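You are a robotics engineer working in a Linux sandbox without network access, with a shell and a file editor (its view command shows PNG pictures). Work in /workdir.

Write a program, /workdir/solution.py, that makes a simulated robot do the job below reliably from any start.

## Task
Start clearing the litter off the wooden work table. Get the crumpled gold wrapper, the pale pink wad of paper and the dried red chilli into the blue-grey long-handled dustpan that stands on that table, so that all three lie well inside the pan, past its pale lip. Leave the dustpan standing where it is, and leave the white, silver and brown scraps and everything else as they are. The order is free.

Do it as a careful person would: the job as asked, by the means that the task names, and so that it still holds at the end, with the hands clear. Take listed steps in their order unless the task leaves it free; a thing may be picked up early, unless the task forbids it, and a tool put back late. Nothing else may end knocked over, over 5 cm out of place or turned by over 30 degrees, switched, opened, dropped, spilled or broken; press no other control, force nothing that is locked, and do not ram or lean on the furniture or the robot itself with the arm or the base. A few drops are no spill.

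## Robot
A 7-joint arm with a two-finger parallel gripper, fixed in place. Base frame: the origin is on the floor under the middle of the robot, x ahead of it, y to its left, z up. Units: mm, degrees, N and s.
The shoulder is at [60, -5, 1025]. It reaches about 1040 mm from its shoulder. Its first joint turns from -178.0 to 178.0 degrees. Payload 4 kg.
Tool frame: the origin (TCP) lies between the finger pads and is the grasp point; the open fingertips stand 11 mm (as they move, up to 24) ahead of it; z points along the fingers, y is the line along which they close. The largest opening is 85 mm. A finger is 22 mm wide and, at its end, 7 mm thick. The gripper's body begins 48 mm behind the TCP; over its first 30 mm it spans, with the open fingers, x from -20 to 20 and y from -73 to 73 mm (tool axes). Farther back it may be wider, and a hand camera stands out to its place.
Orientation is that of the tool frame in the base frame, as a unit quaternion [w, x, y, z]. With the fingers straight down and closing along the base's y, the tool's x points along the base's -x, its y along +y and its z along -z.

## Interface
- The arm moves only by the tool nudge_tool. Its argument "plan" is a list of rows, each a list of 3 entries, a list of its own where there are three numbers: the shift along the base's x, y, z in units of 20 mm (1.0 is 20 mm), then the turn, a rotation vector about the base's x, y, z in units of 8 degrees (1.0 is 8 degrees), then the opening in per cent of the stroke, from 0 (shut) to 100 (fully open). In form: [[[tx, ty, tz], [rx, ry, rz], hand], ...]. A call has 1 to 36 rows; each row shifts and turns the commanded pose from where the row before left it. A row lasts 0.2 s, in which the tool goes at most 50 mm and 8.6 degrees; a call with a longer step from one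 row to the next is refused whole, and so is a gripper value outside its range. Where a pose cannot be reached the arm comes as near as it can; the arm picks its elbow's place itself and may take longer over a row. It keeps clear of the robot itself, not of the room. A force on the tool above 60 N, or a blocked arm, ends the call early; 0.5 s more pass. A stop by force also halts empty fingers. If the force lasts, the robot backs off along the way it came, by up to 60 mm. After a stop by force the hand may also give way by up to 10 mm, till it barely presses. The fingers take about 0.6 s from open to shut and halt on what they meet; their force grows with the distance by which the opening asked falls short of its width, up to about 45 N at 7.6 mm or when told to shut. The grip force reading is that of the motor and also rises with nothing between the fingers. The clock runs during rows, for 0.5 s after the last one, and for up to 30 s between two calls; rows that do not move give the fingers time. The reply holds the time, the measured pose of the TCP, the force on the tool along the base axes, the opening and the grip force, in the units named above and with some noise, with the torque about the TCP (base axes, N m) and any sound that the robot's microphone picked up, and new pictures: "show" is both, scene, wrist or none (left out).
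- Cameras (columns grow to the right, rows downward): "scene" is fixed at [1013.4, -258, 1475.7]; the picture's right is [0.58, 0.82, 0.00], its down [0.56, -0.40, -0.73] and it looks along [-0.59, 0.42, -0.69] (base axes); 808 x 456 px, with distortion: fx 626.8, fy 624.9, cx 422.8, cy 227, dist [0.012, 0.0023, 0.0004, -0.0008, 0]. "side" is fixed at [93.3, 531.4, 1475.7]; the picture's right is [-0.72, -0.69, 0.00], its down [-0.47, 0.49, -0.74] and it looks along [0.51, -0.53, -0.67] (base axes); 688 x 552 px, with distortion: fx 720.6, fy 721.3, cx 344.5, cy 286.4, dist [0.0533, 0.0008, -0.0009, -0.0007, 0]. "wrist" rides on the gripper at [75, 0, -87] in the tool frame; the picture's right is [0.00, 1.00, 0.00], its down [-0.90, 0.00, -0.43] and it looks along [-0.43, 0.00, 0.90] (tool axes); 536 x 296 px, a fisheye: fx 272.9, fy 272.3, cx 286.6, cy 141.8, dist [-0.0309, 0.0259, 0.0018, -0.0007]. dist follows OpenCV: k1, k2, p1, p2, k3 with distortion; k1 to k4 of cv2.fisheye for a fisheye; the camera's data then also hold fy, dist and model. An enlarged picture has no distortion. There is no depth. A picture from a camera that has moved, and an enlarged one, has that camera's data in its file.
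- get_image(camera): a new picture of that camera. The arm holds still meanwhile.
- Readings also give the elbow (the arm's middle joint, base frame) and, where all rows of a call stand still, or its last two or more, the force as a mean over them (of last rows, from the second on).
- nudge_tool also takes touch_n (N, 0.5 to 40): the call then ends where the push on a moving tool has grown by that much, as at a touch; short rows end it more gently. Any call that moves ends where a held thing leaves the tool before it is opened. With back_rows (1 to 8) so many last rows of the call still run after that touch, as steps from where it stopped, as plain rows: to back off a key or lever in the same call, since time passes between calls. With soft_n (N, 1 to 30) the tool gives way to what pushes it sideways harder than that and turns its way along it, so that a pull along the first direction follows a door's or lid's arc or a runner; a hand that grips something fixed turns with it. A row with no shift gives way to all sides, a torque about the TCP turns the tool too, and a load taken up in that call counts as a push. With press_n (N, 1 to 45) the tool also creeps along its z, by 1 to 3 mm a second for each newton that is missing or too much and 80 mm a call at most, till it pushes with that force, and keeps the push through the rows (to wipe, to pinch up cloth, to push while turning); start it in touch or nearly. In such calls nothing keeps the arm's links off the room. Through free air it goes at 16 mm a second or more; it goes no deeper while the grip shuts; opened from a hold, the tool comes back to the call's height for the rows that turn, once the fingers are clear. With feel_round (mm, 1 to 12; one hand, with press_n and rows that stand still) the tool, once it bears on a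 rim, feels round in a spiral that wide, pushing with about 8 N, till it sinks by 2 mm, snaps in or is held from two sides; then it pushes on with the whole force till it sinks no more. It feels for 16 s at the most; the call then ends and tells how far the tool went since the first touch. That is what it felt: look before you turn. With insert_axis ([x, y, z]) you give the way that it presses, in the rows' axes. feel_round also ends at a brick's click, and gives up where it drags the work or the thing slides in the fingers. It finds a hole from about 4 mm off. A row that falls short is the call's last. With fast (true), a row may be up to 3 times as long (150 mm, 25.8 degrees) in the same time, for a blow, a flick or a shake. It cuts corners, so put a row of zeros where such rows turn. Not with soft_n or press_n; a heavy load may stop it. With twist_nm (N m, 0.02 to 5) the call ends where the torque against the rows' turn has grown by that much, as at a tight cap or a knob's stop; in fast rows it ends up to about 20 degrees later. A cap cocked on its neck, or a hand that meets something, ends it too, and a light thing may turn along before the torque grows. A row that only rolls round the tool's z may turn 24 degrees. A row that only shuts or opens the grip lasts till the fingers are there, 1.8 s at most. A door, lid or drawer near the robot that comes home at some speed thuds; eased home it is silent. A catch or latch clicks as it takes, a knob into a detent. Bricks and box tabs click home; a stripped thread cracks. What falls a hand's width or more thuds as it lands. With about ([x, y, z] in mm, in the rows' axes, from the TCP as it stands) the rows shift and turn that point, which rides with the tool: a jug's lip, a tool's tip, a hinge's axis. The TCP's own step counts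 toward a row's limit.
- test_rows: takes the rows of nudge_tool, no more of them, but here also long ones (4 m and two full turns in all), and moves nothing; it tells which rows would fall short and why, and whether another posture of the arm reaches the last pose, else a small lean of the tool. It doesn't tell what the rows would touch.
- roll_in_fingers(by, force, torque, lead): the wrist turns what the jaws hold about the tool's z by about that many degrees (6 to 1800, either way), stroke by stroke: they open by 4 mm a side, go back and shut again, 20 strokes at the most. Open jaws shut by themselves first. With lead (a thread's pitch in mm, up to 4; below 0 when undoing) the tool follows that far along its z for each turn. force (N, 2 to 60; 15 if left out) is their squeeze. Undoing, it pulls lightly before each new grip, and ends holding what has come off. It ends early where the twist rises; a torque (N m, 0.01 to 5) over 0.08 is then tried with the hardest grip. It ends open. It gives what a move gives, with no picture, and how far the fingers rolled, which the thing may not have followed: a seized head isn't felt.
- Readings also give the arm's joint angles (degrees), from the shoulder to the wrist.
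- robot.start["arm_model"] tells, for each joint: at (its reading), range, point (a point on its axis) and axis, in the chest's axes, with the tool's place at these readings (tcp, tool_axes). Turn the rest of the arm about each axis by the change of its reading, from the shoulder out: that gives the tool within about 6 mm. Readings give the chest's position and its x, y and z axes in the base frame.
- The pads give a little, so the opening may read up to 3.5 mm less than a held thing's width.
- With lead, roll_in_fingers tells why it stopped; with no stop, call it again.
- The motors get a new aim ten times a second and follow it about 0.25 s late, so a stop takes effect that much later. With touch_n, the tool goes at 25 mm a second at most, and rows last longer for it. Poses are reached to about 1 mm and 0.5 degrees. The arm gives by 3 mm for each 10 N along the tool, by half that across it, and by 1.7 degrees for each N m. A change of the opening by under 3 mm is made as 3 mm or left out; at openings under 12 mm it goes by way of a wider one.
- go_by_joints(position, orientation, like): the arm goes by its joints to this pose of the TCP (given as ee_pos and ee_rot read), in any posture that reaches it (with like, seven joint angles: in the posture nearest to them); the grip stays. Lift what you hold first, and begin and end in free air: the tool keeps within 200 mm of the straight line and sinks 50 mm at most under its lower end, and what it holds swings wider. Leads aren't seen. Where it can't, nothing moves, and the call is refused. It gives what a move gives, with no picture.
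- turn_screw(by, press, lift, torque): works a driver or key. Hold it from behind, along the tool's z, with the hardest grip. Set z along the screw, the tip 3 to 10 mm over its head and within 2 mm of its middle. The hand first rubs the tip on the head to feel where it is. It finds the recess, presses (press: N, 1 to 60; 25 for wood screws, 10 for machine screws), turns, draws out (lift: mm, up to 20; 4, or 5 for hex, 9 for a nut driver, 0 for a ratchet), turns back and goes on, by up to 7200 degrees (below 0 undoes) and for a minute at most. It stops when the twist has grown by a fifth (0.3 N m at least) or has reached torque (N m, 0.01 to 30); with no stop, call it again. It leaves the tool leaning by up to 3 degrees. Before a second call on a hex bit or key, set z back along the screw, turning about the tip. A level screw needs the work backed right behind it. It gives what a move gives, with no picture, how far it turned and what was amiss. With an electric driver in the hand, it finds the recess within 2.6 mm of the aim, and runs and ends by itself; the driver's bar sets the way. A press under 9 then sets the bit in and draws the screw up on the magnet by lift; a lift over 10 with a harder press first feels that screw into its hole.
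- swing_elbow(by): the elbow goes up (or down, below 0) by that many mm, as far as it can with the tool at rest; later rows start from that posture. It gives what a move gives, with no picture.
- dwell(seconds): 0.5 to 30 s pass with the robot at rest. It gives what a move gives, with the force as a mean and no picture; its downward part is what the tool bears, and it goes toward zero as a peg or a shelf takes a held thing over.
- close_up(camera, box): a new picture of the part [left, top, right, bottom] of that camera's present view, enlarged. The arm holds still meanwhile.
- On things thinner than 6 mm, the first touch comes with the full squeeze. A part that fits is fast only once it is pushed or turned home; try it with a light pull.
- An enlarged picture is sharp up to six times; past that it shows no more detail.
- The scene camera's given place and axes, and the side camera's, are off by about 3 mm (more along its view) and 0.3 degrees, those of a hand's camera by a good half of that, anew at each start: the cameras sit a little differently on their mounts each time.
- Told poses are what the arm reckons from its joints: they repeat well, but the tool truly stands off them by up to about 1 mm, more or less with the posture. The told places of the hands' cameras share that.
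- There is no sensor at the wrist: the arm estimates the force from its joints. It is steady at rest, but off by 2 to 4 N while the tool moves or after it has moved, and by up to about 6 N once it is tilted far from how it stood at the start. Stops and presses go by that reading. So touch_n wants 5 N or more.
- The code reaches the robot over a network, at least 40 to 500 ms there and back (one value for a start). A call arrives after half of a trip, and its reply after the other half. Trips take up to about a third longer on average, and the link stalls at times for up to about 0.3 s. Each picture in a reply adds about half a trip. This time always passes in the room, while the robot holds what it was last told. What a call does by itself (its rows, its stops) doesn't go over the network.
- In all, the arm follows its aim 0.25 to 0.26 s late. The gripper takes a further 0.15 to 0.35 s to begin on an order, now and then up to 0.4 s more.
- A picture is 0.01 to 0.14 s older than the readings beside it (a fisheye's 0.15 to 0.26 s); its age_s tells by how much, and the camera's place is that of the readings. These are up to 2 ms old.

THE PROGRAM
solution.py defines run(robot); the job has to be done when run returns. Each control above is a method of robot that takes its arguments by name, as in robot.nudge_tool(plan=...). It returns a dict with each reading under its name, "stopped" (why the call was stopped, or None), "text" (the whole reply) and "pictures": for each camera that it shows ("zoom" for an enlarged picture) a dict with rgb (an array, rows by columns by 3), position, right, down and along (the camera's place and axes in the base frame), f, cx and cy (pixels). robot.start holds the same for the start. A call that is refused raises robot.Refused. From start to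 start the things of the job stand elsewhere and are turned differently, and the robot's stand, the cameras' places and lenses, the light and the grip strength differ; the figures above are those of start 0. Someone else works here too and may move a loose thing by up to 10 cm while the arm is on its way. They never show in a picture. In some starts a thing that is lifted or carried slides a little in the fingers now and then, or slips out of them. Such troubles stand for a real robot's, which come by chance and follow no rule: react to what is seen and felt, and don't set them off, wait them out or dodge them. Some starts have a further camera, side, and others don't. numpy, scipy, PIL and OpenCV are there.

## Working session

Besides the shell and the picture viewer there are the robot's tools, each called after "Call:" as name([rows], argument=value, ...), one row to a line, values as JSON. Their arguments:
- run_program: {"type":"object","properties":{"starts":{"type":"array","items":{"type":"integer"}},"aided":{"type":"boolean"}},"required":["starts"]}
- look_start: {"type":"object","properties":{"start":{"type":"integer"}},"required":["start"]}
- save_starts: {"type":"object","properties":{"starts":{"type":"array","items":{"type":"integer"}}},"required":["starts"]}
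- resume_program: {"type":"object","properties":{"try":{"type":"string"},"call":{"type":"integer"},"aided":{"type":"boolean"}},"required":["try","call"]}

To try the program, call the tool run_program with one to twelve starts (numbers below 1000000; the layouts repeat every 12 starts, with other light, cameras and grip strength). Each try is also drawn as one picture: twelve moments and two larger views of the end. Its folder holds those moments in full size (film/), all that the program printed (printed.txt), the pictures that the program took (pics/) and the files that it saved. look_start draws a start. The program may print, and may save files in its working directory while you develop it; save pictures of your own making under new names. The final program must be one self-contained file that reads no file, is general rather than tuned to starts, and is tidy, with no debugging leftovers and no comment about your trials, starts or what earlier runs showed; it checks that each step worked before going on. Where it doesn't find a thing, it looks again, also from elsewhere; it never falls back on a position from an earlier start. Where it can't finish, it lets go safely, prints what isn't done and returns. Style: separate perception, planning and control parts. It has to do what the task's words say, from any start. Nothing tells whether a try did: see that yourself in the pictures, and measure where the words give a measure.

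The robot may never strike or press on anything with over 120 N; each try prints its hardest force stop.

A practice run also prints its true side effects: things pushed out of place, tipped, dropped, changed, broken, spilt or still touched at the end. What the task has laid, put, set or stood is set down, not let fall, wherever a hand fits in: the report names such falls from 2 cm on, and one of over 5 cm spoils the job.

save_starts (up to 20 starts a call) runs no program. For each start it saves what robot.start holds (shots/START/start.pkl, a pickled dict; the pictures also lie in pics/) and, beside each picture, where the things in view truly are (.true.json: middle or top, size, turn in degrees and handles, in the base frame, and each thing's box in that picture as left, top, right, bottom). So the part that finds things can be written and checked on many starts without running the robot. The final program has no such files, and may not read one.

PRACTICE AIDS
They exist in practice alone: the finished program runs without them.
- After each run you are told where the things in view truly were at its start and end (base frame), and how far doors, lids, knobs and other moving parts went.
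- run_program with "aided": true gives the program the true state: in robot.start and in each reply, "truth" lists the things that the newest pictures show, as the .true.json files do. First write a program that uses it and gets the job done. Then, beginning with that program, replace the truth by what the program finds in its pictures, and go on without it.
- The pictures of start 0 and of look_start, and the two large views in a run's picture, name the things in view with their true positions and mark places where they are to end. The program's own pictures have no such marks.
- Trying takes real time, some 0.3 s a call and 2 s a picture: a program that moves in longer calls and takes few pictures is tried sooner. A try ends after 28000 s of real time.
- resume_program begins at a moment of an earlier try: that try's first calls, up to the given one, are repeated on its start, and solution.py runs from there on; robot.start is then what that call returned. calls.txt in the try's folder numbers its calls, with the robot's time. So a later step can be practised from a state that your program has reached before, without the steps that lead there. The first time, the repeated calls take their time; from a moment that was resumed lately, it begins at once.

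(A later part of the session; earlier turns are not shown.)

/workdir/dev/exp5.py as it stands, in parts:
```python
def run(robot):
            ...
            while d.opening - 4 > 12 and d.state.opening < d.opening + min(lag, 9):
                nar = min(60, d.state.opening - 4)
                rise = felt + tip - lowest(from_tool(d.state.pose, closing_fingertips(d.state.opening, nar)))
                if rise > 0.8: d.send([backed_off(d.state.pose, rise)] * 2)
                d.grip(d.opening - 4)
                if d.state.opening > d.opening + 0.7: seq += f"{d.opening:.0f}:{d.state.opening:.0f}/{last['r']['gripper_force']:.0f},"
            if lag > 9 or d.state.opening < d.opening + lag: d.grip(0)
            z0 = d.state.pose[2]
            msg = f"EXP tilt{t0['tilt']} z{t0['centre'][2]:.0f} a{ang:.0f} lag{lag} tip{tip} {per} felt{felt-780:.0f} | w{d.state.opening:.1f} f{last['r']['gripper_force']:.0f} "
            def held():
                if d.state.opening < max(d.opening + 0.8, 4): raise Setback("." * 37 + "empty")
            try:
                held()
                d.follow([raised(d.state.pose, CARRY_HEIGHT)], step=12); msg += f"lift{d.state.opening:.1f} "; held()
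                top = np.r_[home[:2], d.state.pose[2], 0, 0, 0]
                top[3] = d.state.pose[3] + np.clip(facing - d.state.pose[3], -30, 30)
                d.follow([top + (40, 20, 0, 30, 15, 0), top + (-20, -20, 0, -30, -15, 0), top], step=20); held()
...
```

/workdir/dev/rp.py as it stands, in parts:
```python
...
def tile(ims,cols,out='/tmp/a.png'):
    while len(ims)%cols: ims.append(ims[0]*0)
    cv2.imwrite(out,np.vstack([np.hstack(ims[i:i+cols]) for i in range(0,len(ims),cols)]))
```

Call:
run_program(starts=[11,23,35,47,59,71], aided=true)

```text
start 11: the program ran to its end; ended at 1212 s after 543 calls; force stops 0; side effects: scrap was dropped, not set down; toffee wrapper was let fall 6 cm into its place; picture: runs/019_start11/film.png
truly, at the start (base frame, mm): paper wad middle [819.0, 109.0, 793.0], turned 126.0 degrees; blue dustpan top [636.0, 325.0, 783.0], turned -45.0 degrees; toffee wrapper middle [319.0, 291.0, 791.0], turned 19.0 degrees; dried chilli middle [316.0, 159.0, 786.0], turned 92.0 degrees; paper wad middle [368.0, 495.0, 796.0], turned 10.0 degrees; grey bin lid button middle [538.0, 616.0, 1079.0], slid to -0.0 (shut 0.0, open 4.0); foil shred middle [495.0, 453.0, 783.0], turned -68.0 degrees
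truly, at the end (base frame, mm): paper wad middle [819.0, 109.0, 793.0], turned 126.0 degrees; blue dustpan top [636.0, 325.0, 783.0], turned -45.0 degrees; toffee wrapper middle [467.0, 162.0, 791.0], turned -81.0 degrees; dried chilli middle [316.0, 159.0, 786.0], turned 92.0 degrees; left work table drawer middle [505.0, 211.0, 662.0], slid to 0.0 (shut 0.0, open 330.0); blue dustpan middle [669.0, 358.0, 1223.0], turned -45.0 degrees; paper scrap middle [788.0, 53.0, 781.0], its own corners [[814.0, 44.0, 780.0], [802.0, 66.0, 783.0], [768.0, 80.0, 786.0], [776.0, 26.0, 780.0]], 100% lying open; seed husk middle [799.0, 191.0, 783.0], turned 73.0 degrees; paper wad middle [368.0, 495.0, 796.0], turned 10.0 degrees
truly, parts that move: grey bin lid button slides from 0 (shut) to 4 (open) mm: -0 at the start, -0 to -0 on the way, -0 at the end; left work table drawer slides from 0 (shut) to 330 (open) mm: 0 at the start, 0 to 0 on the way, 0 at the end; bristles turns from -50 (shut) to 50 (open) degrees: -0.9 at the start, -0.9 to -0.9 on the way, -0.9 at the end; bristles turns from -50 (shut) to 50 (open) degrees: 0 at the start, 0 to 0 on the way, 0 at the end; bristles turns from -50 (shut) to 50 (open) degrees: -0.9 at the start, -0.9 to 0 on the way, -0.9 at the end; bristles turns from -50 (shut) to 50 (open) degrees: -0.9 at the start, -0.9 to -0.9 on the way, -0.9 at the end; bristles turns from -50 (shut) to 50 (open) degrees: 0 at the start, 0 to 0 on the way, 0 at the end

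start 23: the program ran to its end; ended at 1114 s after 518 calls; force stops 0; side effects: scrap was dropped, not set down; toffee wrapper was let fall 6 cm into its place; picture: runs/019_start23/film.png
truly, at the start (base frame, mm): paper wad middle [819.0, 109.0, 793.0], turned 126.0 degrees; blue dustpan top [636.0, 325.0, 783.0], turned -45.0 degrees; toffee wrapper middle [319.0, 291.0, 791.0], turned 19.0 degrees; dried chilli middle [316.0, 159.0, 786.0], turned 93.0 degrees; paper wad middle [368.0, 495.0, 796.0], turned 10.0 degrees; grey bin lid button middle [538.0, 616.0, 1079.0], slid to -0.0 (shut 0.0, open 4.0); foil shred middle [495.0, 453.0, 783.0], turned -68.0 degrees; blue dustpan middle [669.0, 358.0, 1223.0], turned -45.0 degrees
truly, at the end (base frame, mm): paper wad middle [819.0, 109.0, 793.0], turned 126.0 degrees; blue dustpan top [636.0, 325.0, 783.0], turned -45.0 degrees; toffee wrapper middle [472.0, 127.0, 791.0], turned 114.0 degrees; dried chilli middle [316.0, 159.0, 786.0], turned 93.0 degrees; foil shred middle [495.0, 453.0, 783.0], turned -68.0 degrees; blue dustpan middle [669.0, 358.0, 1223.0], turned -45.0 degrees; seed husk middle [799.0, 191.0, 783.0], turned 73.0 degrees; paper scrap middle [788.0, 53.0, 781.0], its own corners [[814.0, 44.0, 780.0], [802.0, 66.0, 783.0], [768.0, 80.0, 786.0], [776.0, 26.0, 780.0]], 100% lying open; paper wad middle [368.0, 495.0, 796.0], turned 10.0 degrees
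truly, parts that move: grey bin lid button slides from 0 (shut) to 4 (open) mm: -0 at the start, -0 to -0 on the way, -0 at the end; grey bin lid turns from 0 (shut) to 92 (open) degrees: 0.8 at the start, 0.8 to 0.8 on the way, 0.8 at the end; bristles turns from -50 (shut) to 50 (open) degrees: -0.9 at the start, -0.9 to -0.9 on the way, -0.9 at the end; bristles turns from -50 (shut) to 50 (open) degrees: 0 at the start, 0 to 0 on the way, 0 at the end; bristles turns from -50 (shut) to 50 (open) degrees: -0.9 at the start, -0.9 to -0.9 on the way, -0.9 at the end

start 35: the program ran to its end; ended at 1201 s after 553 calls; force stops 0; side effects: scrap was dropped, not set down; toffee wrapper was let fall 7 cm into its place; picture: runs/019_start35/film.png
truly, at the start (base frame, mm): paper wad middle [819.0, 109.0, 793.0], turned 126.0 degrees; blue dustpan top [636.0, 325.0, 783.0], turned -45.0 degrees; toffee wrapper middle [319.0, 291.0, 791.0], turned 19.0 degrees; dried chilli middle [316.0, 159.0, 786.0], turned 92.0 degrees; paper scrap middle [788.0, 53.0, 781.0], its own corners [[814.0, 44.0, 780.0], [802.0, 66.0, 783.0], [768.0, 80.0, 786.0], [776.0, 26.0, 780.0]], 100% lying open; left work table drawer middle [505.0, 211.0, 662.0], slid to 0.0 (shut 0.0, open 330.0); seed husk middle [799.0, 191.0, 783.0], turned 73.0 degrees; seed husk middle [891.0, -71.0, 783.0], turned -21.0 degrees
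truly, at the end (base frame, mm): paper wad middle [819.0, 109.0, 793.0], turned 126.0 degrees; blue dustpan top [636.0, 325.0, 783.0], turned -45.0 degrees; toffee wrapper middle [469.0, 135.0, 791.0], turned -27.0 degrees; dried chilli middle [316.0, 159.0, 786.0], turned 92.0 degrees; foil shred middle [495.0, 453.0, 783.0], turned -68.0 degrees; blue dustpan middle [669.0, 358.0, 1223.0], turned -45.0 degrees; seed husk middle [799.0, 191.0, 783.0], turned 73.0 degrees; paper scrap middle [788.0, 53.0, 781.0], its own corners [[814.0, 44.0, 780.0], [802.0, 66.0, 783.0], [768.0, 80.0, 786.0], [776.0, 26.0, 780.0]], 100% lying open; paper wad middle [368.0, 495.0, 796.0], turned 10.0 degrees
truly, parts that move: left work table drawer slides from 0 (shut) to 330 (open) mm: 0 at the start, 0 to 0 on the way, 0 at the end; grey bin lid button slides from 0 (shut) to 4 (open) mm: -0 at the start, -0 to -0 on the way, -0 at the end; bristles turns from -50 (shut) to 50 (open) degrees: 0 at the start, 0 to 0 on the way, 0 at the end; bristles turns from -50 (shut) to 50 (open) degrees: -0.9 at the start, -0.9 to -0.9 on the way, -0.9 at the end; bristles turns from -50 (shut) to 50 (open) degrees: -0.9 at the start, -0.9 to -0.9 on the way, -0.9 at the end

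start 47: the program ran to its end; ended at 1123 s after 535 calls; force stops 0; side effects: scrap was dropped, not set down; toffee wrapper was let fall 6 cm into its place; picture: runs/019_start47/film.png
truly, at the start (base frame, mm): paper wad middle [819.0, 109.0, 793.0], turned 126.0 degrees; blue dustpan top [636.0, 325.0, 783.0], turned -45.0 degrees; toffee wrapper middle [319.0, 291.0, 791.0], turned 19.0 degrees; dried chilli middle [316.0, 159.0, 786.0], turned 92.0 degrees
truly, at the end (base frame, mm): paper wad middle [819.0, 109.0, 793.0], turned 126.0 degrees; blue dustpan top [636.0, 325.0, 783.0], turned -45.0 degrees; toffee wrapper middle [461.0, 141.0, 791.0], turned -88.0 degrees; dried chilli middle [316.0, 159.0, 786.0], turned 92.0 degrees; foil shred middle [495.0, 453.0, 783.0], turned -68.0 degrees; blue dustpan middle [669.0, 358.0, 1223.0], turned -45.0 degrees; seed husk middle [799.0, 191.0, 783.0], turned 73.0 degrees; paper scrap middle [788.0, 53.0, 781.0], its own corners [[814.0, 44.0, 780.0], [802.0, 66.0, 783.0], [768.0, 80.0, 786.0], [776.0, 26.0, 780.0]], 100% lying open; paper wad middle [368.0, 495.0, 796.0], turned 10.0 degrees
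truly, parts that move: grey bin lid button slides from 0 (shut) to 4 (open) mm: -0 at the start, -0 to -0 on the way, -0 at the end; bristles turns from -50 (shut) to 50 (open) degrees: -0.9 at the start, -0.9 to -0.9 on the way, -0.9 at the end; bristles turns from -50 (shut) to 50 (open) degrees: 0 at the start, 0 to 0 on the way, 0 at the end; bristles turns from -50 (shut) to 50 (open) degrees: -0.9 at the start, -0.9 to -0.9 on the way, -0.9 at the end

start 59: the program ran to its end; ended at 1083 s after 549 calls; force stops 0; side effects: scrap was dropped, not set down; toffee wrapper was let fall 6 cm into its place; picture: runs/019_start59/film.png
truly, at the start (base frame, mm): paper wad middle [819.0, 109.0, 793.0], turned 126.0 degrees; blue dustpan top [636.0, 325.0, 783.0], turned -45.0 degrees; toffee wrapper middle [319.0, 291.0, 791.0], turned 19.0 degrees; dried chilli middle [316.0, 159.0, 786.0], turned 92.0 degrees; blue dustpan middle [669.0, 358.0, 1223.0], turned -45.0 degrees; foil shred middle [495.0, 453.0, 783.0], turned -68.0 degrees; paper scrap middle [788.0, 53.0, 781.0], its own corners [[814.0, 44.0, 780.0], [802.0, 66.0, 783.0], [768.0, 80.0, 786.0], [776.0, 26.0, 780.0]], 100% lying open; seed husk middle [799.0, 191.0, 783.0], turned 73.0 degrees; paper wad middle [368.0, 495.0, 796.0], turned 10.0 degrees
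truly, at the end (base frame, mm): paper wad middle [819.0, 109.0, 793.0], turned 126.0 degrees; blue dustpan top [636.0, 325.0, 783.0], turned -45.0 degrees; toffee wrapper middle [454.0, 122.0, 791.0], turned 64.0 degrees; dried chilli middle [316.0, 159.0, 786.0], turned 92.0 degrees; foil shred middle [495.0, 453.0, 783.0], turned -68.0 degrees; blue dustpan middle [669.0, 358.0, 1223.0], turned -45.0 degrees; seed husk middle [799.0, 191.0, 783.0], turned 73.0 degrees; paper scrap middle [788.0, 53.0, 781.0], its own corners [[814.0, 44.0, 780.0], [802.0, 66.0, 783.0], [768.0, 80.0, 786.0], [776.0, 26.0, 780.0]], 100% lying open; paper wad middle [368.0, 495.0, 796.0], turned 10.0 degrees
truly, parts that move: grey bin lid button slides from 0 (shut) to 4 (open) mm: -0 at the start, -0 to -0 on the way, -0 at the end; grey bin lid turns from 0 (shut) to 92 (open) degrees: 0.8 at the start, 0.8 to 0.8 on the way, 0.8 at the end; bristles turns from -50 (shut) to 50 (open) degrees: -0.9 at the start, -0.9 to -0.9 on the way, -0.9 at the end; bristles turns from -50 (shut) to 50 (open) degrees: 0 at the start, 0 to 0 on the way, 0 at the end; bristles turns from -50 (shut) to 50 (open) degrees: -0.9 at the start, -0.9 to -0.9 on the way, -0.9 at the end

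start 71: the program ran to its end; ended at 1250 s after 567 calls; force stops 0; side effects: scrap was dropped, not set down; toffee wrapper was let fall 6 cm into its place; picture: runs/019_start71/film.png
truly, at the start (base frame, mm): paper wad middle [819.0, 109.0, 793.0], turned 126.0 degrees; blue dustpan top [636.0, 325.0, 783.0], turned -45.0 degrees; toffee wrapper middle [319.0, 291.0, 791.0], turned 19.0 degrees; dried chilli middle [316.0, 159.0, 786.0], turned 92.0 degrees; paper scrap middle [788.0, 53.0, 781.0], its own corners [[814.0, 44.0, 780.0], [802.0, 66.0, 783.0], [768.0, 80.0, 786.0], [776.0, 26.0, 780.0]], 100% lying open; seed husk middle [891.0, -71.0, 783.0], turned -21.0 degrees
truly, at the end (base frame, mm): paper wad middle [819.0, 109.0, 793.0], turned 126.0 degrees; blue dustpan top [636.0, 325.0, 783.0], turned -45.0 degrees; toffee wrapper middle [441.0, 134.0, 791.0], turned 67.0 degrees; dried chilli middle [316.0, 159.0, 786.0], turned 92.0 degrees; left work table drawer middle [505.0, 211.0, 662.0], slid to 0.0 (shut 0.0, open 330.0); foil shred middle [495.0, 453.0, 783.0], turned -68.0 degrees; blue dustpan middle [669.0, 358.0, 1223.0], turned -45.0 degrees; seed husk middle [799.0, 191.0, 783.0], turned 73.0 degrees; paper scrap middle [788.0, 53.0, 781.0], its own corners [[814.0, 44.0, 780.0], [802.0, 66.0, 783.0], [768.0, 80.0, 786.0], [776.0, 26.0, 780.0]], 100% lying open; paper wad middle [368.0, 495.0, 796.0], turned 10.0 degrees
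truly, parts that move: grey bin lid button slides from 0 (shut) to 4 (open) mm: -0 at the start, -0 to -0 on the way, -0 at the end; left work table drawer slides from 0 (shut) to 330 (open) mm: 0 at the start, 0 to 0 on the way, 0 at the end; bristles turns from -50 (shut) to 50 (open) degrees: -0.9 at the start, -0.9 to -0.9 on the way, -0.9 at the end; bristles turns from -50 (shut) to 50 (open) degrees: 0 at the start, 0 to 0 on the way, 0 at the end; bristles turns from -50 (shut) to 50 (open) degrees: -0.9 at the start, -0.9 to -0.9 on the way, -0.9 at the end
```

```bash
cd /workdir; cat runs/019_*/dbg.txt | grep '^EXP' | grep -v 'tilt0 z791 a7 ' | sed 's/^EXP tilt//; s/ a\([0-9]\)/ \1/' | sort -k1,1n -k3,3n | sed 's/felt[01] //; s/tip0.8 //; s/\(OK\|flew[-0-9]*\) .*/\1/; s/stopped in row /r/' | cut -c1-120; cat runs/019_*/dbg.txt | grep 'tilt0 z791 a7 ' | sed 's/felt[01] //; s/tip0.8 //; s/\(OK\|flew[-0-9]*\) .*/\1/; s/EXP tilt0 z791 a7 //; s/seen[0-9]* //;s/lift//;s/carry//' | sort | cut -c1-80 | paste - - 
```

```text
5 z791 6 lag2.5 pax7 seen54 | w60.5 f20 lift60.5 carry60.5 OK
5 z791 7 lag2.5 pax10 seen51 | w59.7 f18 lift59.7 carry59.1 OK
5 z791 7 lag2.5 pax10 seen53 | w59.6 f18 lift59.6 carry59.6 OK
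5 z791 7 lag2.5 pax10 seen54 | w59.7 f18 lift59.7 carry59.7 OK
5 z791 7 lag2.5 pax10 seen56 | w59.2 f18 lift59.2 carry59.2 OK
5 z791 7 lag2.5 pax12 seen53 felt-0 | w59.1 f20 lift59.1 carry59.1 OK
5 z791 7 lag2.5 pax13 seen55 | w59.2 f24 lift59.2 carry59.2 OK
5 z791 7 lag2.5 pax13 seen55 | w59.2 f24 lift59.2 carry59.2 OK
5 z791 7 lag2.5 pax13 seen55 | w59.2 f19 lift59.2 carry59.2 OK
5 z791 7 lag2.5 pax14 seen55 | w58.8 f17 lift58.8 carry58.8 OK
5 z791 7 lag2.5 pax14 seen56 felt-0 | w59.1 f20 lift59.1 carry59.1 OK
5 z791 7 lag2.5 pax14 seen56 | w59.2 f21 lift59.2 carry59.2 OK
5 z791 7 lag2.5 pax14 seen57 | w58.9 f24 lift58.9 carry58.9 OK
5 z791 7 lag2.5 pax14 seen59 | w59.2 f19 lift59.2 carry59.2 OK
5 z791 7 lag2.5 pax14 seen60 | w59.2 f19 lift59.2 carry59.2 OK
5 z791 7 lag2.5 pax15 seen54 felt-0 | w58.9 f15 lift58.9 carry58.9 OK
5 z791 7 lag2.5 pax15 seen55 | w59.6 f20 lift59.6 carry59.2 OK
5 z791 7 lag2.5 pax15 seen57 | w59.6 f3 lift59.6 carry59.6 OK
5 z791 7 lag2.5 pax16 seen55 | w59.6 f19 lift59.6 carry59.6 OK
5 z791 7 lag2.5 pax5 seen52 | w60.0 f18 lift60.0 LOST row 3: the held th flew48
5 z791 7 lag2.5 pax5 seen55 | w60.5 f18 lift60.5 carry60.5 OK
5 z791 7 lag2.5 pax6 seen54 | w59.9 f19 lift59.9 carry59.9 OK
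5 z791 7 lag2.5 pax6 seen55 | w60.5 f18 lift60.5 carry60.5 OK
5 z791 7 lag2.5 pax7 seen52 | w59.9 f18 lift59.9 carry59.9 OK
5 z791 7 lag2.5 pax7 seen54 | w60.4 f18 lift60.4 carry60.4 OK
5 z791 7 lag2.5 pax8 seen52 | w59.6 f18 lift59.6 carry59.6 OK
5 z791 7 lag2.5 pax8 seen55 | w59.7 f18 lift59.7 carry59.7 OK
5 z791 7 lag2.5 pax8 seen55 | w60.5 f18 lift60.5 carry60.5 OK
5 z791 7 lag2.5 pax8 seen56 | w59.9 f18 lift59.9 carry59.9 OK
5 z791 7 lag2.5 pax8 seen57 | w59.9 f19 lift59.9 carry59.6 OK
5 z791 7 lag2.5 pax9 seen53 | w59.9 f19 lift59.9 carry59.9 OK
5 z791 7 lag2.5 pax9 seen54 | w59.6 f3 lift59.6 carry59.6 OK
5 z791 7 lag2.5 pax9 seen55 | w59.6 f19 lift59.6 carry59.6 OK
5 z791 7 lag2.5 pax9 seen55 | w59.7 f18 lift59.7 LOST row 10: the held t flew17
5 z791 7 lag20.0 pax10 seen49 | w60.0 f24 lift60.0 carry60.0 OK
5 z791 7 lag20.0 pax10 seen54 | w59.1 f23 lift59.1 carry59.1 LOST row 6: the held th flew51
5 z791 7 lag20.0 pax10 seen55 | w59.2 f32 lift59.2 carry59.2 OK
5 z791 7 lag20.0 pax11 seen48 | w59.2 f25 lift59.2 carry59.2 OK
5 z791 7 lag20.0 pax11 seen50 | w59.6 f32 lift59.6 carry59.6 OK
5 z791 7 lag20.0 pax12 seen54 felt-0 | w59.1 f30 lift59.1 carry59.1 OK
5 z791 7 lag20.0 pax12 seen54 felt-0 | w59.1 f30 lift59.1 carry59.1 OK
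5 z791 7 lag20.0 pax12 seen54 | w59.2 f32 lift59.2 carry59.2 OK
5 z791 7 lag20.0 pax12 seen56 | w59.2 f18 lift59.2 carry59.2 OK
5 z791 7 lag20.0 pax12 seen56 | w59.2 f33 lift59.2 carry59.2 OK
5 z791 7 lag20.0 pax12 seen57 | w59.2 f18 lift59.2 carry59.2 OK
5 z791 7 lag20.0 pax13 seen54 felt-0 | w58.9 f30 lift58.9 carry58.9 OK
5 z791 7 lag20.0 pax13 seen55 | w59.2 f24 lift59.2 carry59.2 OK
5 z791 7 lag20.0 pax13 seen57 | w59.2 f32 lift59.2 carry59.2 OK
5 z791 7 lag20.0 pax14 seen55 | w59.2 f24 lift59.2 carry59.2 OK
5 z791 7 lag20.0 pax14 seen57 | w59.2 f19 lift59.2 carry59.2 OK
5 z791 7 lag20.0 pax15 seen53 | w59.1 f22 lift59.1 carry58.3 OK
5 z791 7 lag20.0 pax15 seen54 felt-0 | w58.9 f30 lift58.9 carry58.9 OK
5 z791 7 lag20.0 pax15 seen55 felt-0 | w58.9 f30 lift58.9 carry58.9 OK
5 z791 7 lag20.0 pax15 seen55 felt-0 | w58.9 f30 lift58.9 carry58.9 OK
5 z791 7 lag20.0 pax15 seen55 | w59.6 f24 lift59.6 carry59.6 OK
5 z791 7 lag20.0 pax16 seen55 felt-0 | w59.1 f31 lift59.1 carry58.9 OK
5 z791 7 lag20.0 pax16 seen55 felt-0 | w59.6 f31 lift59.6 carry59.1 OK
5 z791 7 lag20.0 pax3 seen58 | w59.9 f31 lift59.9 carry59.9 OK
5 z791 7 lag20.0 pax5 seen54 | w60.5 f32 lift59.9 carry59.9 OK
5 z791 7 lag20.0 pax6 seen51 | w60.5 f22 lift60.5 carry60.5 OK
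5 z791 7 lag20.0 pax6 seen52 | w60.4 f33 lift60.4 carry60.0 OK
5 z791 7 lag20.0 pax7 seen52 | w59.9 f23 lift59.9 carry59.1 OK
5 z791 7 lag20.0 pax7 seen53 | w59.9 f32 lift59.9 carry59.9 OK
5 z791 7 lag20.0 pax7 seen55 | w60.4 f33 lift60.4 carry60.4 OK
5 z791 7 lag20.0 pax7 seen57 | w59.9 f31 lift59.9 carry59.9 OK
5 z791 7 lag20.0 pax8 seen48 | w59.9 f23 lift59.9 carry59.9 OK
5 z791 7 lag20.0 pax8 seen50 | w59.9 f22 lift59.9 carry59.7 OK
5 z791 7 lag20.0 pax8 seen51 | w59.9 f32 lift59.9 carry59.9 OK
5 z791 7 lag20.0 pax9 seen50 | w60.0 f33 lift60.0 carry59.2 LOST row 3: the held th flew137
5 z791 7 lag20.0 pax9 seen53 felt-0 | w59.9 f23 lift59.9 carry59.9 OK
5 z791 7 lag20.0 pax9 seen54 | w60.0 f33 lift59.2 carry59.2 OK
5 z791 7 lag20.0 pax9 seen54 | w59.7 f22 lift59.7 carry59.1 OK
5 z791 7 lag5.0 pax10 seen54 | w59.2 f21 lift59.2 carry59.2 OK
5 z791 7 lag5.0 pax11 seen54 felt-0 | w59.1 f20 lift59.1 carry59.1 OK
5 z791 7 lag5.0 pax11 seen54 | w59.2 f24 lift59.2 carry59.2 OK
5 z791 7 lag5.0 pax12 seen55 felt-0 | w59.1 f20 lift59.1 carry59.1 OK
5 z791 7 lag5.0 pax12 seen56 felt-0 | w59.1 f20 lift59.1 carry59.1 OK
5 z791 7 lag5.0 pax12 seen56 | w59.2 f19 lift59.2 carry59.2 OK
5 z791 7 lag5.0 pax13 seen55 felt-0 | w59.1 f20 lift59.1 carry58.9 OK
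5 z791 7 lag5.0 pax13 seen55 | w58.9 f24 lift58.9 carry58.9 OK
5 z791 7 lag5.0 pax13 seen55 | w59.2 f19 lift59.2 carry59.2 OK
5 z791 7 lag5.0 pax13 seen57 | w58.8 f19 lift58.8 carry58.8 OK
5 z791 7 lag5.0 pax13 seen57 | w58.8 f19 lift58.8 carry58.8 OK
5 z791 7 lag5.0 pax13 seen57 | w59.2 f19 lift59.2 carry59.2 OK
5 z791 7 lag5.0 pax14 seen54 felt-0 | w58.9 f14 lift58.9 carry58.9 OK
5 z791 7 lag5.0 pax14 seen54 felt-0 | w58.9 f19 lift58.9 carry58.9 OK
5 z791 7 lag5.0 pax14 seen54 felt-0 | w63.9 f3 LOST row 6: the held th flew3
5 z791 7 lag5.0 pax14 seen55 felt-0 | w59.1 f20 lift59.1 carry59.1 OK
5 z791 7 lag5.0 pax14 seen57 | w58.8 f19 lift58.8 carry58.8 OK
5 z791 7 lag5.0 pax15 seen54 | w59.2 f19 lift59.2 carry59.2 OK
5 z791 7 lag5.0 pax15 seen55 felt-0 | w58.9 f18 lift58.9 carry58.9 OK
5 z791 7 lag5.0 pax15 seen55 | w59.2 f25 lift59.2 carry59.2 OK
5 z791 7 lag5.0 pax15 seen55 | w59.6 f18 lift59.6 carry59.6 OK
5 z791 7 lag5.0 pax15 seen56 | w59.2 f18 lift59.2 carry59.2 OK
5 z791 7 lag5.0 pax15 seen57 | w59.2 f19 lift59.2 carry59.2 OK
5 z791 7 lag5.0 pax15 seen57 | w59.6 f19 lift59.6 carry59.6 OK
5 z791 7 lag5.0 pax15 seen59 | w59.2 f19 lift59.2 carry59.2 OK
5 z791 7 lag5.0 pax3 seen52 | w60.4 f33 lift59.5 LOST row 15: the held t flew25
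5 z791 7 lag5.0 pax5 seen54 | w60.5 f18 lift60.5 carry60.5 OK
5 z791 7 lag5.0 pax5 seen55 | w60.5 f18 lift60.5 carry60.5 OK
5 z791 7 lag5.0 pax6 seen52 | w60.8 f18 lift60.8 carry58.9 OK
5 z791 7 lag5.0 pax6 seen54 | w60.0 f26 lift60.0 carry60.0 OK
5 z791 7 lag5.0 pax6 seen54 | w60.5 f17 lift60.5 carry60.5 OK
5 z791 7 lag5.0 pax6 seen57 | w59.9 f17 lift59.9 carry59.9 OK
5 z791 7 lag5.0 pax6 seen58 | w59.9 f17 lift59.9 carry59.9 OK
5 z791 7 lag5.0 pax7 seen51 | w59.9 f17 lift59.9 carry59.9 OK
5 z791 7 lag5.0 pax7 seen51 | w59.9 f18 lift59.9 carry59.9 OK
5 z791 7 lag5.0 pax7 seen54 | w60.4 f26 lift60.4 carry59.5 OK
5 z791 7 lag5.0 pax8 seen51 | w59.9 f18 lift59.9 carry59.9 OK
5 z791 7 lag5.0 pax8 seen52 | w59.9 f18 lift59.9 carry56.7 OK
5 z791 7 lag5.0 pax8 seen54 | w60.0 f26 lift60.0 carry59.2 OK
5 z791 7 lag5.0 pax9 seen48 | w59.6 f20 lift59.6 carry59.6 OK
5 z791 7 lag5.0 pax9 seen48 | w59.7 f18 lift59.7 carry59.1 OK
5 z791 7 lag5.0 pax9 seen57 | w59.6 f19 lift59.6 carry59.6 OK
5 z791 11 lag20.0 pax15 seen56 | w60.0 f24 lift60.0 carry60.0 OK
5 z791 12 lag5.0 pax11 seen55 | w59.6 f20 lift59.6 carry59.6 OK
5 z791 24 lag20.0 pax15 seen58 | w61.2 f25 lift61.2 carry61.2 OK
5 z791 28 lag20.0 pax15 seen57 | w61.0 f18 lift61.0 carry61.0 OK
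5 z791 30 lag5.0 pax16 seen55 felt-0 | w60.7 f18 lift60.7 carry60.7 OK
5 z791 39 lag2.5 pax15 seen54 | w36.8 f20 lift36.8 carry36.8 OK
5 z791 48 lag2.5 pax5 seen49 | w0.0 f26 LOST empty flew50
5 z791 48 lag2.5 pax8 seen49 | w41.3 f16 lift41.3 carry40.8 OK
5 z791 49 lag2.5 pax13 seen52 | w42.5 f18 lift42.5 carry42.5 OK
5 z791 53 lag20.0 pax10 seen46 | w42.1 f22 lift42.1 carry41.6 OK
5 z791 62 lag20.0 pax9 seen44 | w40.7 f20 lift40.7 carry40.7 OK
5 z791 64 lag2.5 pax6 seen43 | w42.0 f17 lift42.0 carry42.0 OK
5 z791 65 lag2.5 pax9 seen42 | w42.8 f17 lift42.8 carry42.8 OK
5 z791 73 lag2.5 pax10 seen39 | w42.0 f19 lift42.0 carry42.0 OK
5 z791 80 lag20.0 pax13 seen37 | w35.6 f24 lift35.6 carry35.6 OK
5 z791 84 lag20.0 pax15 seen37 | w37.4 f19 lift37.4 carry37.4 OK
5 z791 85 lag2.5 pax15 seen37 felt-0 | w36.3 f19 lift36.3 carry36.3 OK
5 z791 87 lag20.0 pax8 seen36 | w39.2 f23 lift39.2 carry36.5 OK
5 z791 88 lag2.5 pax15 seen36 | w36.4 f18 lift36.4 carry36.4 OK
5 z791 90 lag2.5 pax13 seen38 | w37.5 f19 lift37.5 carry37.5 OK
5 z791 98 lag5.0 pax14 seen37 felt-0 | w36.1 f18 lift34.7 carry34.7 OK
5 z791 99 lag20.0 pax12 seen37 | w40.0 f22 lift40.0 carry35.9 OK
5 z791 100 lag2.5 pax15 seen35 | w37.5 f15 lift36.7 LOST row 7: the held th flew60
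5 z791 102 lag5.0 pax9 seen35 | w38.4 f19 lift38.4 carry38.0 OK
5 z791 111 lag20.0 pax12 seen42 | w36.9 f24 lift31.2 carry31.2 OK
5 z791 112 lag20.0 pax12 seen43 | w37.2 f32 lift37.2 carry37.2 OK
5 z791 112 lag5.0 pax10 seen38 | w36.6 f20 lift36.6 carry36.6 OK
5 z791 126 lag2.5 pax14 seen48 felt-0 | w43.7 f2 lift40.7 LOST empty flew11
5 z791 128 lag2.5 pax16 seen51 | w42.9 f20 LOST row 4: the held th flew21
5 z791 141 lag5.0 pax4 seen52 | w35.6 f18 lift35.1 carry35.1 OK
5 z791 146 lag5.0 pax14 seen54 | w61.2 f32 LOST row 4: the held th flew29
5 z791 147 lag20.0 pax9 seen54 | w59.9 f22 LOST row 3: the held th flew23
5 z791 148 lag20.0 pax12 seen56 | w43.7 f18 LOST row 4: the held th flew22
5 z791 150 lag5.0 pax13 seen53 | w61.6 f32 LOST row 5: the held th flew18
5 z791 153 lag5.0 pax12 seen56 | w61.2 f24 lift57.6 carry57.6 OK
5 z791 154 lag5.0 pax14 seen54 felt-1 | w60.7 f24 lift57.3 carry57.3 OK
5 z791 156 lag5.0 pax10 seen55 | w61.2 f32 lift57.1 LOST row 7: the held th flew29
5 z791 157 lag5.0 pax13 seen55 | w61.2 f25 lift57.3 carry57.3 OK
5 z791 160 lag20.0 pax8 seen56 | w60.5 f31 lift57.7 carry57.1 OK
5 z791 162 lag2.5 pax14 seen55 | w60.4 f19 LOST row 5: the held th flew6
5 z791 164 lag5.0 pax15 seen54 | w60.4 f20 lift55.2 carry55.2 OK
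81 z806 159 lag2.5 nosee felt2 | w40.8 f18 lift40.0 carry40.0 OK
```

```bash
cd /workdir; ls runs/018_start43/pics/*wrist.png | xargs -n1 basename | tr '\n' ' ' ; cat > dev/t22.py <<'E'
from rp import *
ims=[]
for f in sorted(glob.glob(f'/workdir/runs/{sys.argv[1]}/pics/*_wrist.png')):
    n=int(f[-13:-10])
    if not int(sys.argv[2])<=n<=int(sys.argv[3]): continue
    im=cv2.imread(f)[60:240,170:410]; im=cv2.resize(np.clip((im/255.)**0.6*255,0,255).astype(np.uint8),None,fx=1.25,fy=1.25)
    cv2.putText(im,str(n),(2,12),0,0.45,(0,255,255),1); ims.append(im)
tile(ims[:25],5)
E
cd dev; python3 t22.py 018_start43 35 300
```

```text
000_wrist.png 003_wrist.png 007_wrist.png 009_wrist.png 026_wrist.png 031_wrist.png 042_wrist.png 044_wrist.png 065_wrist.png 076_wrist.png 078_wrist.png 101_wrist.png 106_wrist.png 115_wrist.png 118_wrist.png 121_wrist.png 139_wrist.png 142_wrist.png 144_wrist.png 167_wrist.png 170_wrist.png 172_wrist.png 203_wrist.png 208_wrist.png 211_wrist.png 213_wrist.png 230_wrist.png 234_wrist.png 238_wrist.png 258_wrist.png 261_wrist.png 263_wrist.png 291_wrist.png 295_wrist.png 
```

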